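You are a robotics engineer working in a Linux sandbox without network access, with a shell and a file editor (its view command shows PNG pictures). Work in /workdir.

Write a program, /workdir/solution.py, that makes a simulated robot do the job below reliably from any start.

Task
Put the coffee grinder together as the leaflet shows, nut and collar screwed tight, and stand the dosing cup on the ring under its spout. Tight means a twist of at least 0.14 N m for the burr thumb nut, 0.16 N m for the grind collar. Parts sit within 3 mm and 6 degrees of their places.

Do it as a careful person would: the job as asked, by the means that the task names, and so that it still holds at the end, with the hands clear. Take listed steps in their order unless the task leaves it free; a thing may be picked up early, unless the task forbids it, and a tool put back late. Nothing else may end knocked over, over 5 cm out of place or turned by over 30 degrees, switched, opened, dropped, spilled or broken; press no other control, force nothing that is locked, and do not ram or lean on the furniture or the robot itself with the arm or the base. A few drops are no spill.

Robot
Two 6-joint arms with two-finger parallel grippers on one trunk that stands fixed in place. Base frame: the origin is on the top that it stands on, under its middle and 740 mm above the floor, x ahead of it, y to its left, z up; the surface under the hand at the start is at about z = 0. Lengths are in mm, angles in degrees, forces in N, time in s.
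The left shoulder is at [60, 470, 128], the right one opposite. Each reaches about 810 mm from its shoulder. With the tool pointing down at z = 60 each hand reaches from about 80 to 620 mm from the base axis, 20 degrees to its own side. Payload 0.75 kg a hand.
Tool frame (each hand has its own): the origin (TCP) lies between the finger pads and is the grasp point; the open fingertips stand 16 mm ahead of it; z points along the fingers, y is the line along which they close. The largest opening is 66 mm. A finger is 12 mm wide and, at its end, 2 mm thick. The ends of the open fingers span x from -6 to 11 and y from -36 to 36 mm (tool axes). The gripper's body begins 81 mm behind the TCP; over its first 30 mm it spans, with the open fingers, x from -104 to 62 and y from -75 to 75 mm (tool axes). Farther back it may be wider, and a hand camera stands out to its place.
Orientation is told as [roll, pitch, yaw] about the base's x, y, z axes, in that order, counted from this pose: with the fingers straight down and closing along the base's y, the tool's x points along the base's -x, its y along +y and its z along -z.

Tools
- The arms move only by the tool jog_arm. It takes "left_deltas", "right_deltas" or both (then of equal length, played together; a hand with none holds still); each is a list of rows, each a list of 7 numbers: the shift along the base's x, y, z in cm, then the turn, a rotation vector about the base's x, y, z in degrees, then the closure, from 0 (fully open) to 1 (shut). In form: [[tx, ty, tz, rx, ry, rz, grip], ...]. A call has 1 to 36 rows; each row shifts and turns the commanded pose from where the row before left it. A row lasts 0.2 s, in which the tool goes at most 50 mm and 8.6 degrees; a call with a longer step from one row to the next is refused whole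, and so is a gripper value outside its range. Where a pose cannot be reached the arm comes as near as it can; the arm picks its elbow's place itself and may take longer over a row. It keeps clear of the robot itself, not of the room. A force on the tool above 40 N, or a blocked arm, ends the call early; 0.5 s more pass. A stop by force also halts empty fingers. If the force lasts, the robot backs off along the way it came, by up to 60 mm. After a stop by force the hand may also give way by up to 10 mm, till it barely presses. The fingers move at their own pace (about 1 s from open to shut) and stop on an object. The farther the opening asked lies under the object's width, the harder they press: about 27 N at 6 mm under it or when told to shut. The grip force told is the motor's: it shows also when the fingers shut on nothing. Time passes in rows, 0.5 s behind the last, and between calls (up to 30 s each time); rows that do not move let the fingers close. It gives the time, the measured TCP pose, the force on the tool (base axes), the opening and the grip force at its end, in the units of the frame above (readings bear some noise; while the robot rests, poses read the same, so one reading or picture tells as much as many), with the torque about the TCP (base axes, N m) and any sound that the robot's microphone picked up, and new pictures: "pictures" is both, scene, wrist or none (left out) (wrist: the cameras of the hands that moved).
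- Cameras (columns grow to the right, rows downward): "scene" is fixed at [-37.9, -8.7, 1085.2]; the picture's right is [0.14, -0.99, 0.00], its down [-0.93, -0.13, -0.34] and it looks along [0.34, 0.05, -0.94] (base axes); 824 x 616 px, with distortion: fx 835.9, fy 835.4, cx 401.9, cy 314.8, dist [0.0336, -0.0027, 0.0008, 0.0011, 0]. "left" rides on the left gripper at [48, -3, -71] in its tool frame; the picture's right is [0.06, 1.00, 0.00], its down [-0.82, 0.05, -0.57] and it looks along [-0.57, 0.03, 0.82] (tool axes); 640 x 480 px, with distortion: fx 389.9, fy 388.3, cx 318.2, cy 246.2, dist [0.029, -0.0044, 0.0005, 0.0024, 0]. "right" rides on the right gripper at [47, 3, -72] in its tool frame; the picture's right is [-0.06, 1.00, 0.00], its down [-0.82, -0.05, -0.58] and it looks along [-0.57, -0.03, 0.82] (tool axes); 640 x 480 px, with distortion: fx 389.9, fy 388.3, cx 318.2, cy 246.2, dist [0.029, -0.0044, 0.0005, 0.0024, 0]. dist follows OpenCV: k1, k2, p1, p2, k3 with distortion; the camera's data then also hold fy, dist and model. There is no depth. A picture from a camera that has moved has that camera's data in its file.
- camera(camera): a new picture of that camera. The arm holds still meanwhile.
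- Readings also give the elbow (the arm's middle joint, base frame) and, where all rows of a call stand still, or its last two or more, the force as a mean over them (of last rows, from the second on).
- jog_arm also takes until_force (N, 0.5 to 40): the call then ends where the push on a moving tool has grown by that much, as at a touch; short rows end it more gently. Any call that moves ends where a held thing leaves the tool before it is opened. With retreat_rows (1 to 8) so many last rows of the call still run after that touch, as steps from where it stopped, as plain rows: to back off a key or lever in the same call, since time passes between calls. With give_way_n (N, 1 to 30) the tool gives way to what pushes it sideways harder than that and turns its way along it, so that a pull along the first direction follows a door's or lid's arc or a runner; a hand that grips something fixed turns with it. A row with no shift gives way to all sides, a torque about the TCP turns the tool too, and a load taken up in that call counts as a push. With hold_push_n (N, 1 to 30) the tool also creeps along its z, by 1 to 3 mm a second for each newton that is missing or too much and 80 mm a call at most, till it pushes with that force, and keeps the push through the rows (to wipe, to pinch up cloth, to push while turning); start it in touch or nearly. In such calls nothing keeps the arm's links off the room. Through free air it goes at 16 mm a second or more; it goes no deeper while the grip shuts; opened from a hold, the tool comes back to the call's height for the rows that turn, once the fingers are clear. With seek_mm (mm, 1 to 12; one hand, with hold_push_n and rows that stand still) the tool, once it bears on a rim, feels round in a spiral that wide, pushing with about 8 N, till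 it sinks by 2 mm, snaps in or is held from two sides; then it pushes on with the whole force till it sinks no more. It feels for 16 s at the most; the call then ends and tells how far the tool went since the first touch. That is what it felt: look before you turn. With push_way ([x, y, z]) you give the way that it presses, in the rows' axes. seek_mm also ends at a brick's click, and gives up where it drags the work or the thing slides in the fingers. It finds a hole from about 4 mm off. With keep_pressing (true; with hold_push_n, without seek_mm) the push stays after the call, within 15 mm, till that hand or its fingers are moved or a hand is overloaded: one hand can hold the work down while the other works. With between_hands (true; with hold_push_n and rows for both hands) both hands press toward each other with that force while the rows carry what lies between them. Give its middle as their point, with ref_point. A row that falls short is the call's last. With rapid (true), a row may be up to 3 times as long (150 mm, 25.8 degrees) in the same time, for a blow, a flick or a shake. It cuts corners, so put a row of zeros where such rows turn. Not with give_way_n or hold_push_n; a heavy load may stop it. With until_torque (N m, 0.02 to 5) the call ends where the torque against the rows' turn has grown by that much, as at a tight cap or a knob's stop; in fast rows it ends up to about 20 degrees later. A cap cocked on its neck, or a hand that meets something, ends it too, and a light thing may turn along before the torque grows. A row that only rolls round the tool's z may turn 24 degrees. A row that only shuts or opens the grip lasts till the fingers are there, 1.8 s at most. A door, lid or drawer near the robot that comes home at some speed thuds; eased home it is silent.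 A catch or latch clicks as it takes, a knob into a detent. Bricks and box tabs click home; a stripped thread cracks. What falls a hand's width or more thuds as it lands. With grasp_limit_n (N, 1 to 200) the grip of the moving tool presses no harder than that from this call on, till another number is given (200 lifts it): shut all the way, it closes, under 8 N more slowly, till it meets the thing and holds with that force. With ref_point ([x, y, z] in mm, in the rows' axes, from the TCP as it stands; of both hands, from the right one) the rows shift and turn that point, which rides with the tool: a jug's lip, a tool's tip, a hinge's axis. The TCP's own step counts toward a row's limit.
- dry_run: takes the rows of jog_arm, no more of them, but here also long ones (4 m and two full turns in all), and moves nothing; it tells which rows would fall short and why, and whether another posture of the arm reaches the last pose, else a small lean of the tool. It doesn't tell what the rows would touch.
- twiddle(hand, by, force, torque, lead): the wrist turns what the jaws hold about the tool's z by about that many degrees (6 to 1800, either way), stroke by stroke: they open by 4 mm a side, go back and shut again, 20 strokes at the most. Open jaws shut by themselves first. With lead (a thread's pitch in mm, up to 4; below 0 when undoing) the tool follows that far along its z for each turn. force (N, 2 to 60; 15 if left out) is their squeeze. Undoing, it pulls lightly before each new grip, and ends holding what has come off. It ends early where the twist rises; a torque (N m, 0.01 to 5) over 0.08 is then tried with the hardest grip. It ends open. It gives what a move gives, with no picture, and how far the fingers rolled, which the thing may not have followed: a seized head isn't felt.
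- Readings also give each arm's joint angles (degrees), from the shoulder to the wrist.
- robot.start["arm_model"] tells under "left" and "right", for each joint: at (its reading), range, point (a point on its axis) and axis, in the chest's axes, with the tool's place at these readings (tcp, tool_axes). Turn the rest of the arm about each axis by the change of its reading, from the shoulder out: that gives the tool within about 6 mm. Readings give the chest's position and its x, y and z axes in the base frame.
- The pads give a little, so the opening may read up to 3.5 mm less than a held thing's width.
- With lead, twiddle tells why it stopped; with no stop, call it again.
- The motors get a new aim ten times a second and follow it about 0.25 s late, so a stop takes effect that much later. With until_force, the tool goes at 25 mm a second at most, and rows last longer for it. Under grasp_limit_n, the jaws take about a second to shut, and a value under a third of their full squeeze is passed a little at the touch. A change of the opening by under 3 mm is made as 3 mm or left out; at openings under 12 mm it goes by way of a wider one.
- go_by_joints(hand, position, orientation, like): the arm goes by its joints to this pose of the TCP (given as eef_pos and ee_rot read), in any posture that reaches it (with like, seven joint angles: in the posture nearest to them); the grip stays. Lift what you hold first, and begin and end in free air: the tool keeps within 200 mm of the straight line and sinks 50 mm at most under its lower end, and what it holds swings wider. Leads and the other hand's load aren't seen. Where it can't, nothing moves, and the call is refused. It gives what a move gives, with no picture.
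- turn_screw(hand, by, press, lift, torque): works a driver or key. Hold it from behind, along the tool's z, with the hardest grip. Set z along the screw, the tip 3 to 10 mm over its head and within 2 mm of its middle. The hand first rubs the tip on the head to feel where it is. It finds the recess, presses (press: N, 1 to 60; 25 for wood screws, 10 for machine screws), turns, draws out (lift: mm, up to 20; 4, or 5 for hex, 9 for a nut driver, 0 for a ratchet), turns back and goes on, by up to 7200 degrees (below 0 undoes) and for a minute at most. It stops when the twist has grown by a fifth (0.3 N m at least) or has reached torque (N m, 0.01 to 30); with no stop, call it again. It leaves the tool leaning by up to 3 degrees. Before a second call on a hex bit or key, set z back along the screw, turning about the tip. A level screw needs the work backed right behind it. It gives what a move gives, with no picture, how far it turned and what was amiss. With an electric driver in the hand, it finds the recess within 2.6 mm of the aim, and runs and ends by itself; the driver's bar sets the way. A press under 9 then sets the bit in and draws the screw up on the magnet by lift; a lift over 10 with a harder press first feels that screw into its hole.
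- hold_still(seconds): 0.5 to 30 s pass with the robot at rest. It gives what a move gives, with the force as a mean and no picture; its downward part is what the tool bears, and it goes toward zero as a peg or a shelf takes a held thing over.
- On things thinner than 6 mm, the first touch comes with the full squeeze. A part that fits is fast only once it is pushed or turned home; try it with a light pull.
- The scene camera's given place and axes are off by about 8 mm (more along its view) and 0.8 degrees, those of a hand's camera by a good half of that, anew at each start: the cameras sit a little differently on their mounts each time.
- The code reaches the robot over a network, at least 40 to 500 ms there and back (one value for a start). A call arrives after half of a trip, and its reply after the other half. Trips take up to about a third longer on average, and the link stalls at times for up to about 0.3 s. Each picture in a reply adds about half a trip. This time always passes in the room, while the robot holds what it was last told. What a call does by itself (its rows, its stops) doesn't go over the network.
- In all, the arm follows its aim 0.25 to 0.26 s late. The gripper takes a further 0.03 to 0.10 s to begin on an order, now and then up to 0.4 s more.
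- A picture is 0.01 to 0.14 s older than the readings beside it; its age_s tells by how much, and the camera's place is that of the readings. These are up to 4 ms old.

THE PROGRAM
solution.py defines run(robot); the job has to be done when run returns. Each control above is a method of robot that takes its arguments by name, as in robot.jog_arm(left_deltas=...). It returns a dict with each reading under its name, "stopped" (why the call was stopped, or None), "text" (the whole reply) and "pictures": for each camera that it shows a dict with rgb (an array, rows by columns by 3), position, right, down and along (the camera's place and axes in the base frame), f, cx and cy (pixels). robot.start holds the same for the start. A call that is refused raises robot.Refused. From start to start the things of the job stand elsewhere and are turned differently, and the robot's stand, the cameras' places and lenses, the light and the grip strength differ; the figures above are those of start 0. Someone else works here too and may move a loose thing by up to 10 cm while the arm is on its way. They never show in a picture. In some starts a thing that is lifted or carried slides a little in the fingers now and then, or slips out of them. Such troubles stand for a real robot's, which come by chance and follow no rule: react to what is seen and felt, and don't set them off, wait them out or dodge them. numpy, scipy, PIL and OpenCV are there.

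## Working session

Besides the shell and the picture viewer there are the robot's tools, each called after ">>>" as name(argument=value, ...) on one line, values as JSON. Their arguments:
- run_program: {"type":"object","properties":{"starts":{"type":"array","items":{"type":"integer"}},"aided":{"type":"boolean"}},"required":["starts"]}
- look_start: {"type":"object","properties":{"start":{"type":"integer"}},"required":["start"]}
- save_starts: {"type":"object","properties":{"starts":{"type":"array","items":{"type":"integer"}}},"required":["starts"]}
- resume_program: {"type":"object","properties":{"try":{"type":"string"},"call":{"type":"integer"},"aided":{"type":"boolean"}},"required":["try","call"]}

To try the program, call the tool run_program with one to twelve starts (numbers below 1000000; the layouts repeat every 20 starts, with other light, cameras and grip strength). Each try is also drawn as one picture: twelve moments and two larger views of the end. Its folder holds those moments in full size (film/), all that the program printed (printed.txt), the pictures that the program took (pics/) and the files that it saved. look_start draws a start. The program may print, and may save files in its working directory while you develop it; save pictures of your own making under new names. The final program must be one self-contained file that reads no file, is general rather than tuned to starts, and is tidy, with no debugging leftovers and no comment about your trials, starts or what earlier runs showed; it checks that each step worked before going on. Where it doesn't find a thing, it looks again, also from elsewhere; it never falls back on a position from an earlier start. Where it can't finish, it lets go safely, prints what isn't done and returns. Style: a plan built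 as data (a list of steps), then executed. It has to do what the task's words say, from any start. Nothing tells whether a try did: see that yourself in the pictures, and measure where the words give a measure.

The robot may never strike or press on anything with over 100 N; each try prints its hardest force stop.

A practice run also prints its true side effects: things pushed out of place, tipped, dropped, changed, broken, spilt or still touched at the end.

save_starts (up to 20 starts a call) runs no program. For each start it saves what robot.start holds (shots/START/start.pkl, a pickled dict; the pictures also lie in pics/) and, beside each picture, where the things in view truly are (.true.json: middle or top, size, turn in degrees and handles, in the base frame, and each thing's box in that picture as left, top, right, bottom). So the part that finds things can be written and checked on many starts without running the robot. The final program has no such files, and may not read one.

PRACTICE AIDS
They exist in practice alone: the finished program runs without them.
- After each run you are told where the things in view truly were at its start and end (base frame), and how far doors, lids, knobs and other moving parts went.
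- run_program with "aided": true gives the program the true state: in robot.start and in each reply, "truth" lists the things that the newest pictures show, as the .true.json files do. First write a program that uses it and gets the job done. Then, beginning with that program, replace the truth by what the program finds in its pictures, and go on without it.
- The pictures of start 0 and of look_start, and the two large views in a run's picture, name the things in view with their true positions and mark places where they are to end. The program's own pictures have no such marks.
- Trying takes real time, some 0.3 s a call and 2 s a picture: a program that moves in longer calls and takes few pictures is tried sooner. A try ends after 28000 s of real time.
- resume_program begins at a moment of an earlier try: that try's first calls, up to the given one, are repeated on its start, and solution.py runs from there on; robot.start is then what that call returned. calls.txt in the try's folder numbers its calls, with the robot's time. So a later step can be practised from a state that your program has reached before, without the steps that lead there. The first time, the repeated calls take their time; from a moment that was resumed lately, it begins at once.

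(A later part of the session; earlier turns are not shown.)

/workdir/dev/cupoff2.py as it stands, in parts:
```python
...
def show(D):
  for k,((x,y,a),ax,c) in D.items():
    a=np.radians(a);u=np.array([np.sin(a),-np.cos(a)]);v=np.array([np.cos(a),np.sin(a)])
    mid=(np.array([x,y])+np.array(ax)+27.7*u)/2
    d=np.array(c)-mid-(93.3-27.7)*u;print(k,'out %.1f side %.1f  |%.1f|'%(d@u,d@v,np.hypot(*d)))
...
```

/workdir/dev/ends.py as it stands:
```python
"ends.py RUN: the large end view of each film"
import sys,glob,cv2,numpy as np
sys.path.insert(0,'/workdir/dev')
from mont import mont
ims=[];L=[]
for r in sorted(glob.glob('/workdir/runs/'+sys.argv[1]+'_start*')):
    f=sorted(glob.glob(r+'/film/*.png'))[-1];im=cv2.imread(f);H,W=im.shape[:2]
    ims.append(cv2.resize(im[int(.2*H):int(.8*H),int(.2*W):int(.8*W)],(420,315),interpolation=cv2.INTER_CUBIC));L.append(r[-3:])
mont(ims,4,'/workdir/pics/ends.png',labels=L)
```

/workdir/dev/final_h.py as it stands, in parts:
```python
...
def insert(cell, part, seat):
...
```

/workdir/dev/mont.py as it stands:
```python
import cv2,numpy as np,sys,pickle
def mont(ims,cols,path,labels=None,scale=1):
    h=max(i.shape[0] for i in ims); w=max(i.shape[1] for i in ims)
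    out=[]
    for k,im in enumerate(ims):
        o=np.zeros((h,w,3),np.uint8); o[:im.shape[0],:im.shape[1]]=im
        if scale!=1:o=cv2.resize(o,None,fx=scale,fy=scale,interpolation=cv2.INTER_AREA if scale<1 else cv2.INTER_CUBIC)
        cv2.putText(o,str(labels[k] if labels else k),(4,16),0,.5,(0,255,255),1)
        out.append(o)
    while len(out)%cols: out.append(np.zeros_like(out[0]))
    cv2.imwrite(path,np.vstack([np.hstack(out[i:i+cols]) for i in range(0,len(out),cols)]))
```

```bash
cd /workdir && cat dev/cupoff2.py | head -40; cat dev/inner.py | head -60; python3 dev/inner.py 079; python3 dev/ends.py 079; ls runs/079_start509 | head; cat runs/079_start*/printed.txt | sort | uniq -c
```

```text
import numpy as np
def show(D):
  for k,((x,y,a),ax,c) in D.items():
    a=np.radians(a);u=np.array([np.sin(a),-np.cos(a)]);v=np.array([np.cos(a),np.sin(a)])
    mid=(np.array([x,y])+np.array(ax)+27.7*u)/2
    d=np.array(c)-mid-(93.3-27.7)*u;print(k,'out %.1f side %.1f  |%.1f|'%(d@u,d@v,np.hypot(*d)))
if __name__=='__main__':show({240:((281,-39,-88),(309,-38.7),(216,-42)),241:((305,-6,-28),(318.7,18.3),(274,-63)),243:((284,-73,89),(256,-72),(350,-74)),245:((307,46,-89),(335,47),(242,46)),246:((326,-40,-120),(349,-54),(270,-7)),249:((242,-24,88),(214,-23.3),(307,-27)),250:((362,50,-90),(389.7,50),(297,50)),253:((501,-22,72),(474.7,-12.3),(562,-40)),254:((487,-74,130),(466,-92),(538,-33)),255:((241,-151,-75),(268.3,-144),(178,-168)),257:((431,-38,10),(426,-10.5),(443,-101))})
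"inner.py RUN: per start, the last picture of the nut turning and pictures near the ring's set-down"
import sys,glob,cv2,json,numpy as np,os
sys.path.insert(0,'/workdir/dev')
from mont import mont
ims=[];L=[]
for r in sorted(glob.glob('/workdir/runs/'+sys.argv[1]+'_start*')):
    fs=sorted(glob.glob(r+'/pics/*_left.png')+glob.glob(r+'/pics/*_right.png'),key=lambda f:int(os.path.basename(f).split('_')[0]))
    # the first picture in which the ring is held (big blue), then the next of the other camera
    held=None
    for i,f in enumerate(fs):
        im=cv2.imread(f).astype(int)
        blue=((im[...,0]-im[...,2]>35)&(im[...,0]-im[...,1]>20)).mean()
        if blue>.045 and i>70: held=i;break
    if held is None: continue
    hand=fs[held].split('_')[-1]
    j=next(k for k in range(held,len(fs)) if not fs[k].endswith(hand))
    im=cv2.imread(fs[j])[::-1,::-1];H,W=im.shape[:2];im=im[H//2-60:H//2+150,W//2-140:W//2+140]
    ims.append(cv2.resize((255*(im/255.)**.7).astype(np.uint8),(420,315),interpolation=cv2.INTER_CUBIC));L.append(r[-3:]+' '+os.path.basename(fs[j]))
mont(ims,4,'/workdir/pics/inner.png',labels=L)
calls.txt
film
film.png
pics
printed.txt
solution.py
     12 The grinder is assembled and the cup stands under its spout.
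```

```bash
cd /workdir && python3 - <<'E'
import sys;sys.path.insert(0,'dev')
from cupoff2 import show
show({500:((281,-39,-88),(309,-38.7),(216,-42)),
501:((304,-6,-29),(318,18),(272,-63)),
503:((284,-74,88),(256,-73.7),(349,-76)),
505:((307,47,-89),(335,47.7),(242,46)),
506:((326,-40,-120),(350,-54.7),(270,-8)),
509:((243,-33,83),(216,-28.7),(307,-40)),
510:((363,49,-90),(390.7,48.3),(297,48)),
513:((502,-20,72),(475.7,-12),(565,-40)),
515:((239,-150,-77),(266.3,-143.7),(176,-164)),
516:((216,110,-20),(225,136.3),(194,49)),
527:((237,121,-83),(264.7,124.3),(173,112)),
528:((282,126,-99),(309.7,122),(217,137))})
E
cmp solution.py dev/final_h.py && cmp solution.py runs/079_start509/solution.py && echo same
```

```text
500 out -0.4 side 0.4  |0.6|
501 out -0.2 side -0.7  |0.7|
503 out -0.4 side 0.6  |0.7|
505 out -0.4 side -0.0  |0.4|
506 out -0.9 side -0.1  |0.9|
509 out -1.4 side 0.4  |1.5|
510 out 0.4 side 0.6  |0.8|
513 out 0.4 side 0.7  |0.8|
515 out -0.9 side -0.5  |1.1|
516 out -0.7 side 0.5  |0.8|
527 out -0.9 side 1.1  |1.4|
528 out 0.5 side -0.5  |0.7|
same
```

View /workdir/pics/inner.png

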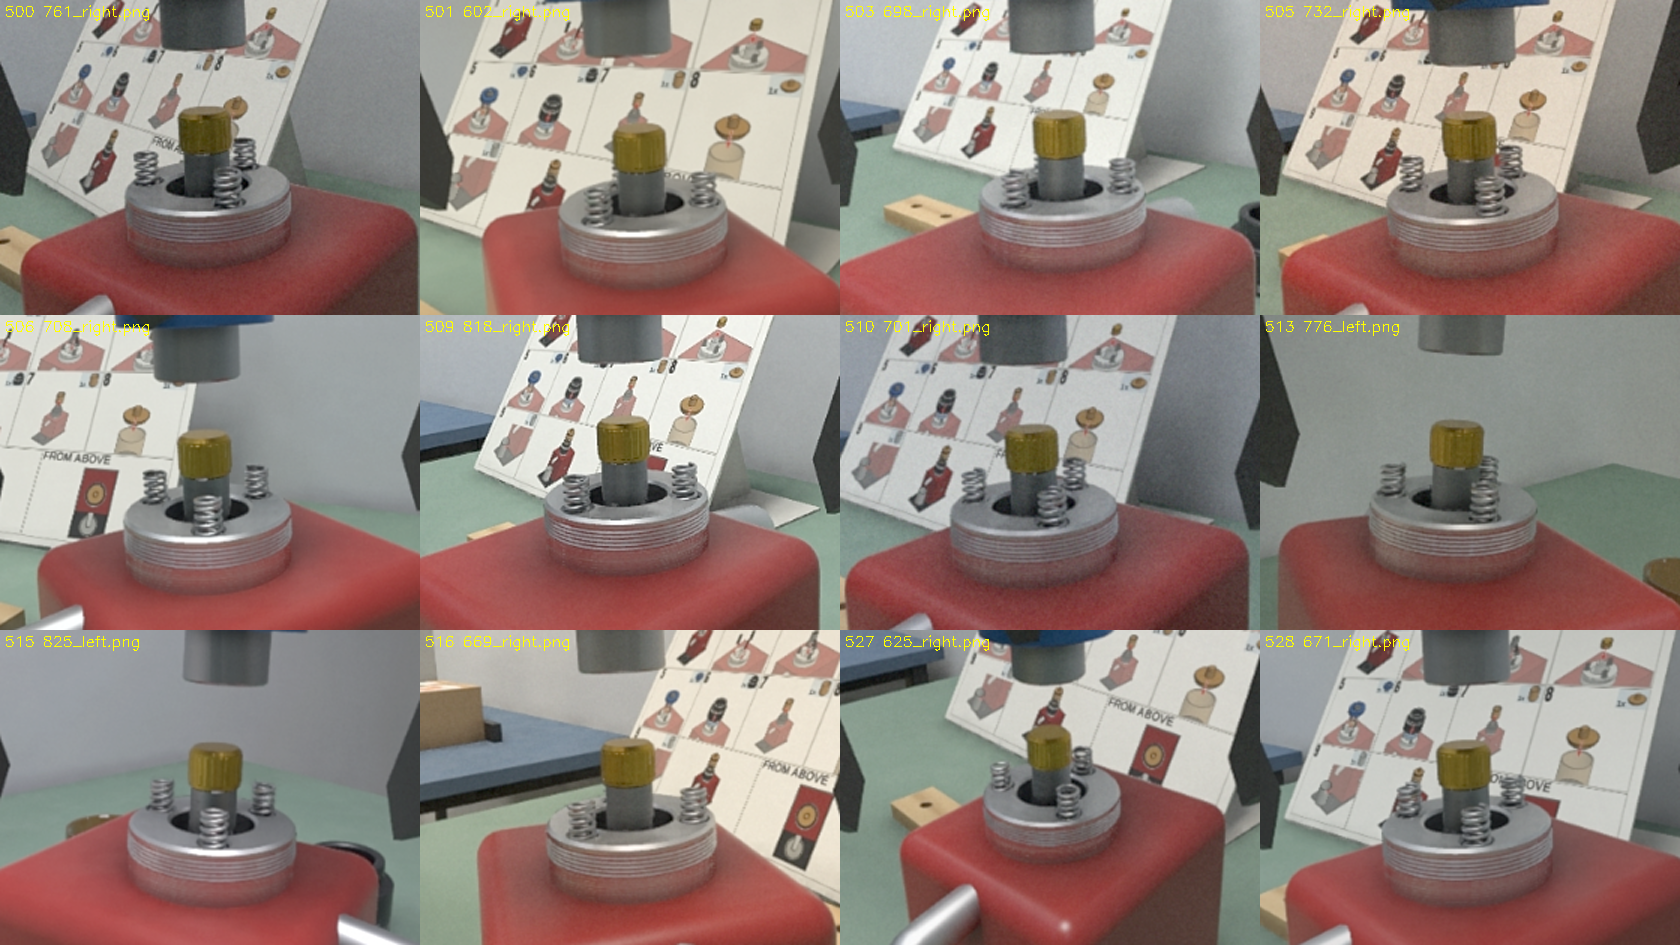

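View /workdir/pics/ends.png

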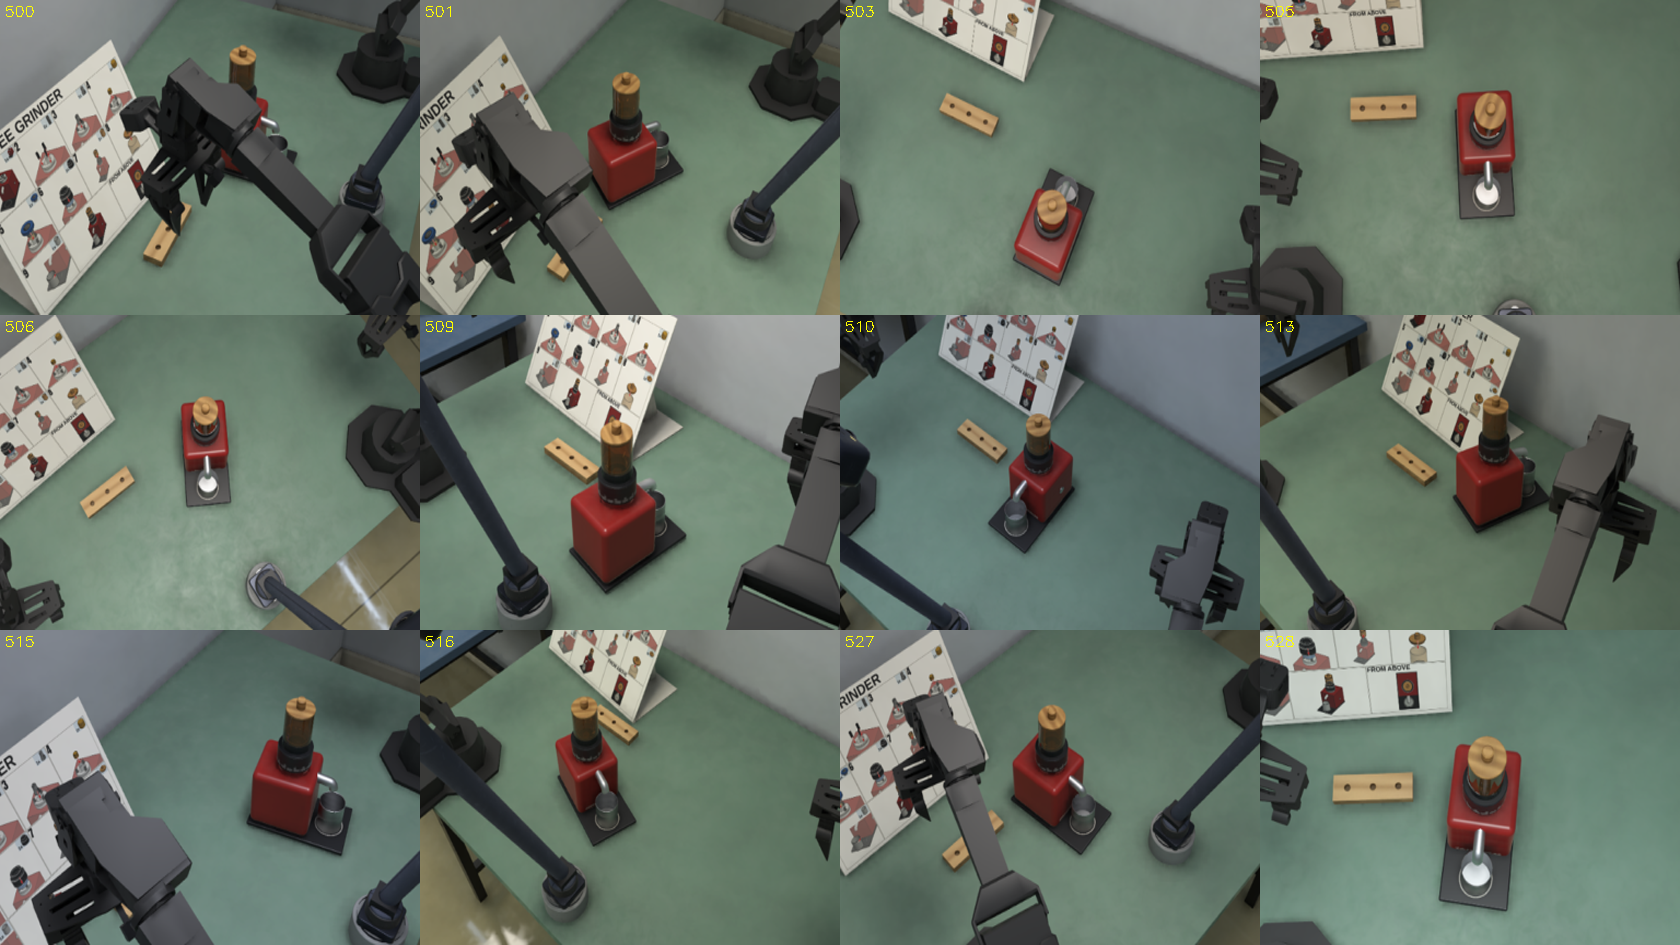

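View /workdir/runs/079_start509/film.png

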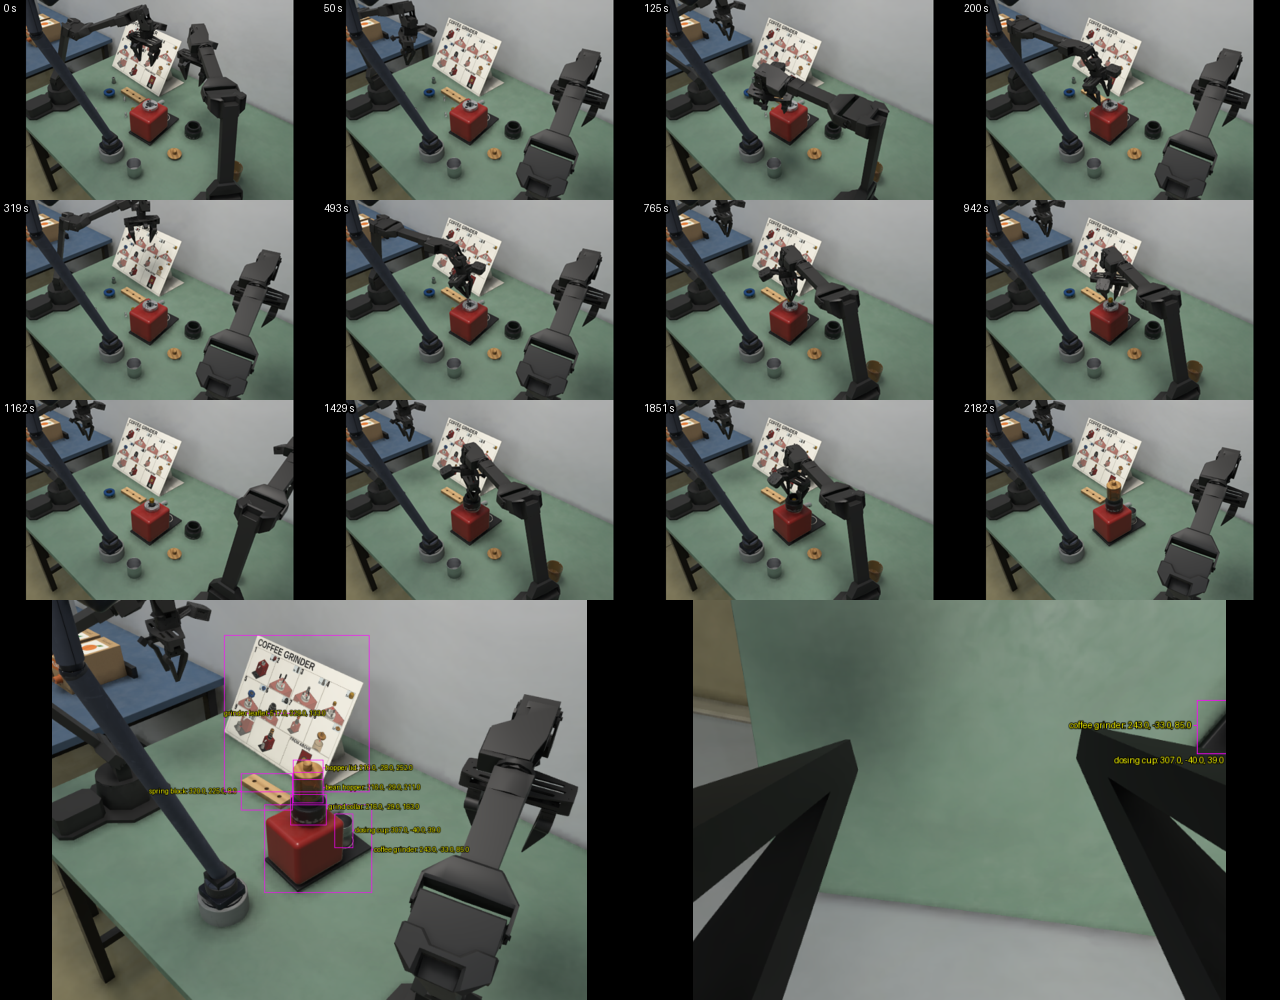

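```bash
cd /workdir && head -5 runs/079_start509/calls.txt | cut -c1-220; echo; for r in runs/079_start*; do echo $r $(grep -ci "thud\|left the\|leaves\|slip\|crack" $r/calls.txt) $(grep -c "grasp_limit" $r/calls.txt); done; cut -c1-400 runs/079_start*/calls.txt | sed 's/[-0-9.]\+/N/g' | cut -c1-90 | sort | uniq -c | sort -rn | head -20; ls runs/079_start503/pics/*.png | sed 's/.*\///' | sort -n | awk -F_ '$1>640 && $1<705' | tr '\n' ' '; echo; ls runs/079_start509/pics/*.png | sed 's/.*\///' | sort -n | awk -F_ '$1>760 && $1<825' | tr '\n' ' '; cat dev/m.py
```

```text
1 2.0 s go_by_joints
2 4.2 s jog_arm
3 5.8 s go_by_joints
4 7.8 s jog_arm
5 8.6 s jog_arm

runs/079_start500 0 0
runs/079_start501 0 0
runs/079_start503 0 0
runs/079_start505 0 0
runs/079_start506 0 0
runs/079_start509 0 0
runs/079_start510 0 0
runs/079_start513 0 0
runs/079_start515 0 0
runs/079_start516 0 0
runs/079_start527 0 0
runs/079_start528 0 0
  14353 N N s jog_arm
     25 N N s go_by_joints
654_right.png 664_right.png 676_right.png 680_left.png 682_left.png 684_left.png 687_left.png 689_left.png 692_left.png 694_left.png 696_left.png 698_right.png 701_left.png 
762_left.png 764_left.png 766_left.png 768_left.png 771_left.png 773_left.png 775_left.png 777_left.png 780_right.png 782_right.png 784_right.png 786_right.png 788_right.png 790_right.png 792_right.png 794_right.png 796_right.png 799_left.png 801_left.png 803_left.png 807_left.png 809_left.png 812_left.png 814_left.png 816_left.png 818_right.png 823_left.png "m.py RUN zoom file-prefixes... : montage of a run's pictures, upright"
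import sys,glob,cv2,numpy as np
sys.path.insert(0,'/workdir/dev')
from mont import mont
run=glob.glob('/workdir/runs/'+sys.argv[1]+'*')[0];z=float(sys.argv[2]);ims=[];L=[]
for k in sys.argv[3:]:
    f=[f for f in sorted(glob.glob(run+'/pics/%03d_*.png'%int(k)))][0];im=cv2.imread(f)[::-1,::-1];H,W=im.shape[:2];w,h=int(W/z/2),int(H/z/2);cy=H//2+(30 if z>1.2 else 0);im=im[cy-h:cy+h,W//2-w:W//2+w]
    ims.append(cv2.resize((255*(im/255.)**.75).astype(np.uint8),(512,384),interpolation=cv2.INTER_CUBIC));L.append(f.split('/')[-1])
mont(ims,3,'/workdir/pics/a.png',labels=L)
```

```bash
cd /workdir && python3 dev/m.py 079_start503 1.6 654 664 676 694 696 701 && cp pics/a.png pics/a503.png && python3 dev/m.py 079_start509 1.6 780 782 784 786 816 823 && cp pics/a.png pics/a509.png
```

```text
(no output)
```

View /workdir/pics/a503.png

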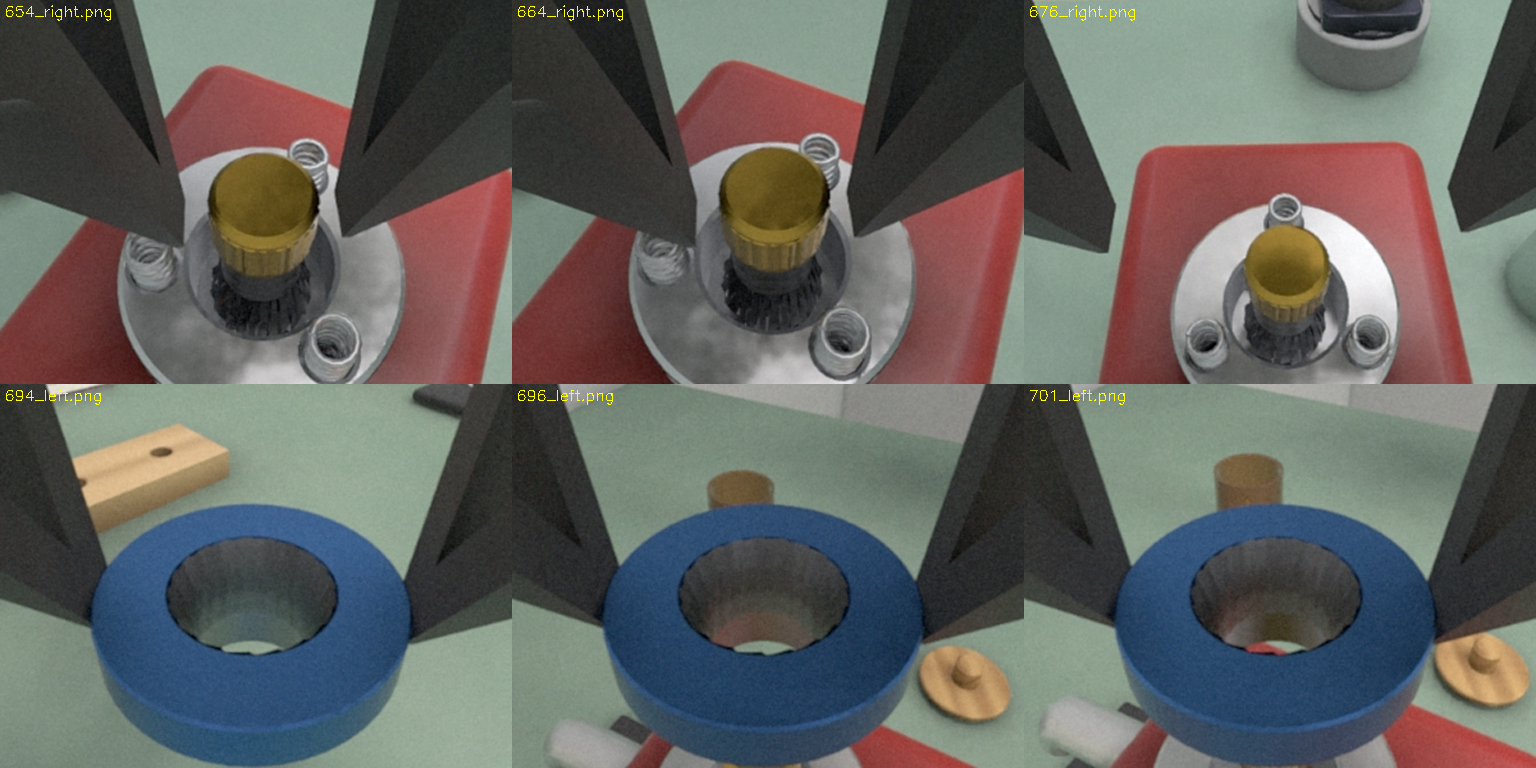

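View /workdir/pics/a509.png

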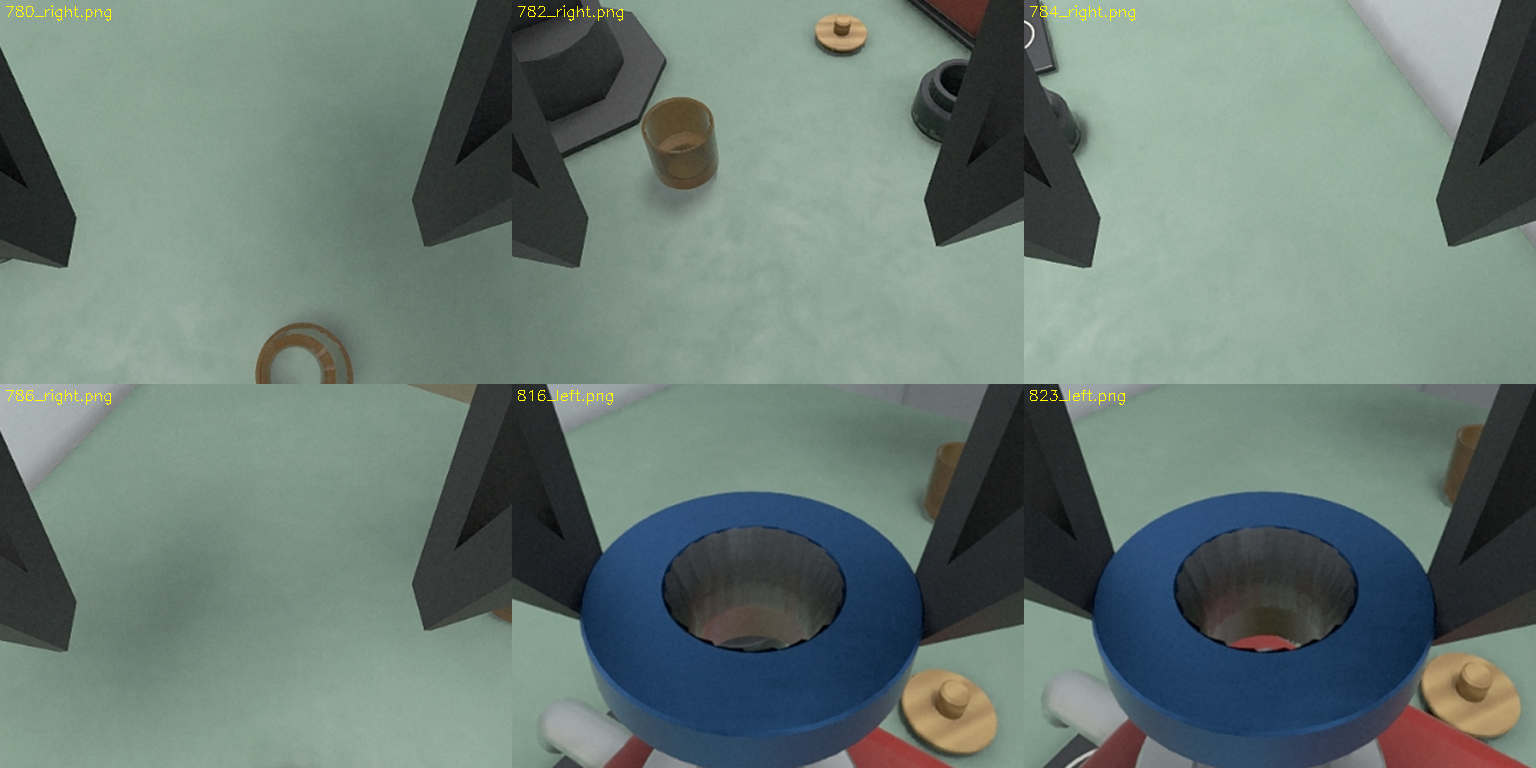

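```bash
cd /workdir && N=$(ls runs/079_start509/pics/*_right.png | sed 's/.*\///;s/_.*//' | sort -n | awk '$1<760' | tail -6 | tr '\n' ' '); echo $N; python3 dev/m.py 079_start509 1.4 $N; cmp solution.py dev/final_h.py && echo final_h; grep -n "open(\|truth\|note(" solution.py | head; tail -75 solution.py
```

```text
742 744 746 748 750 752
final_h

@dataclass
class Step:
    task: str
    skill: object
    part: str = None
    details: tuple = ()


def pocket(index):
    return Seat(Grinder.POCKETS[index] + Grinder.POCKET_FLOOR * Z, Grinder.SEAT, Grinder.SEAT)


NUT_THREAD = Thread(Seat(168.3 * Z, Grinder.SHAFT_TOP, Grinder.SHAFT_TOP), end=161, pitch=1.25,
                    split=2, rise=.075, steps=9, grips=3)
COLLAR_THREAD = Thread(Seat(141.5 * Z, Grinder.SEAT, 176), end=137, pitch=1.5, split=3, rise=.19, steps=3, grips=2)
LID_SEAT = Seat(237.4 * Z, 244.5, 244.5)

PLAN = [
    Step("calibrate the cameras", wake),
    Step("find the grinder and its parts", take_stock),
    Step("put the first spring into its pocket", insert, "spring 1", (pocket(0),)),
    Step("put the second spring into its pocket", insert, "spring 2", (pocket(1),)),
    Step("put the third spring into its pocket", insert, "spring 3", (pocket(2),)),
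    Step("slide the cone burr onto the shaft", insert, "cone burr",
         (Seat(Grinder.FLOOR * Z, Grinder.SHAFT_TOP, Grinder.SHAFT_TOP),)),
    Step("screw the thumb nut tight on the shaft", screw_on, "thumb nut", (NUT_THREAD,)),
    Step("set the ring burr on the springs", insert, "ring burr", (Seat(139 * Z, Grinder.SEAT, 176),)),
    Step("screw the collar tight over the ring burr", screw_on, "collar", (COLLAR_THREAD,)),
    Step("put the hopper into the collar", insert, "hopper", (Seat(176.6 * Z, 188.5, 188.5),)),
    Step("put the lid on the hopper", insert, "lid", (LID_SEAT,)),
    Step("stand the cup on the ring under the spout", stand_cup, "cup"),
    Step("see that the lid is still on the hopper", keep_lid_on, "lid", (LID_SEAT,)),
]


def perform(cell, step, tries=9):
    """Carries out a step, with new tries after mishaps; returns the last trouble, or None."""
    part = [cell.world.single_out(step.part)] if step.part else []
    for attempt in range(tries):
        try:
            regain(cell)
            for arm in cell.arms.values():
                if arm.load and (arm.load not in part or attempt % 3 == 2):
                    set_down(arm, arm.load)
            if part:
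                recover_place(cell, cell.world.grinder)
            step.skill(cell, *part, *step.details)
            return None
        except MISHAPS as trouble:
            last = trouble
    return last


def clear_hands(cell):
    """Sets down whatever is still held, and takes both arms to rest."""
    regain(cell)
    for arm in cell.arms.values():
        with suppress(*MISHAPS):
            if arm.load:
                set_down(arm, arm.load)
        with suppress(*MISHAPS):
            arm.rest()


def run(robot):
    cell = Cell(robot)
    for number, step in enumerate(PLAN):
        trouble = perform(cell, step)
        if trouble:
            print(f"Not done, as {trouble}: " + "; ".join(step.task for step in PLAN[number:]))
            break
    else:
        print("The grinder is assembled and the cup stands under its spout.")
    clear_hands(cell)
```

View /workdir/pics/a.png

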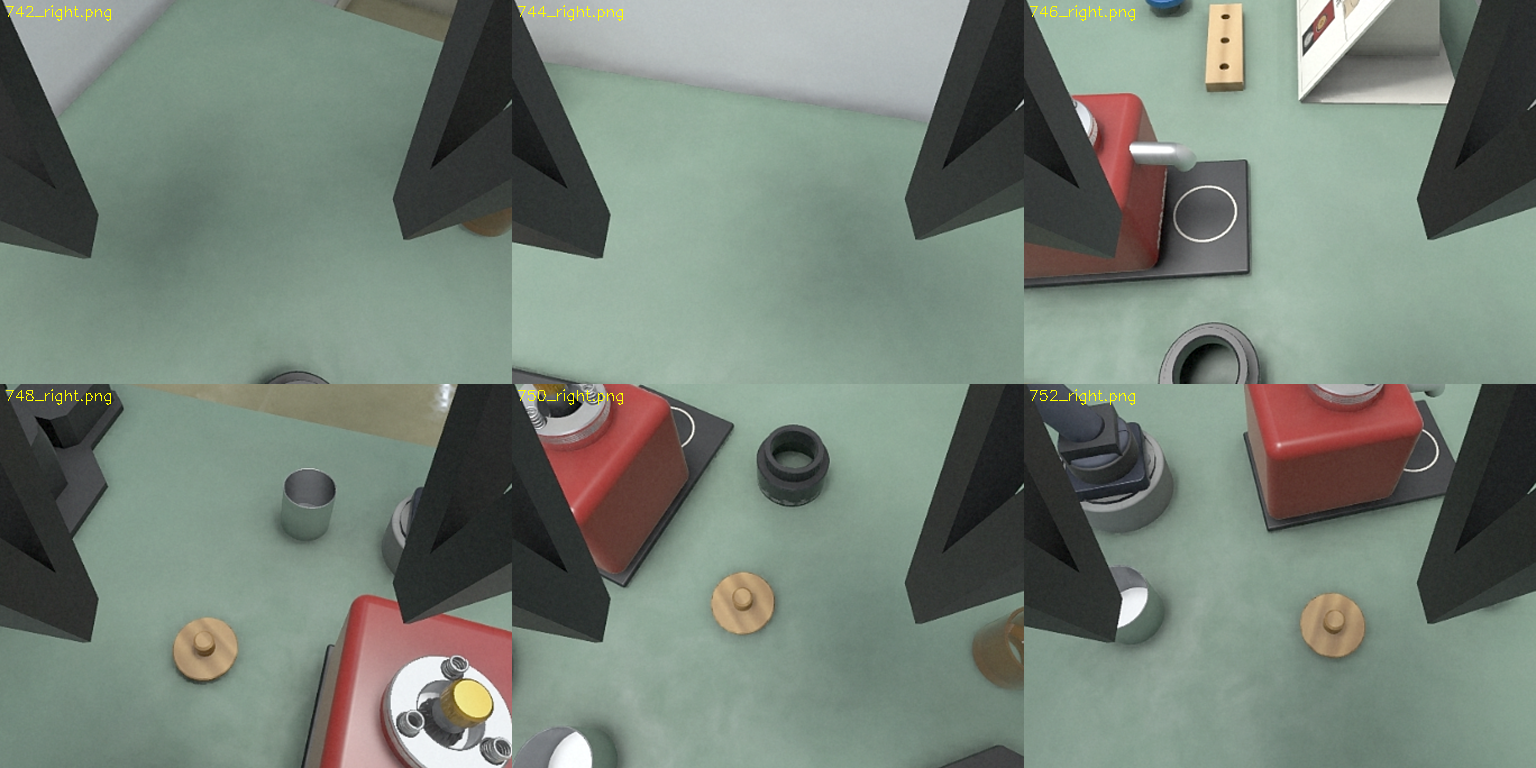

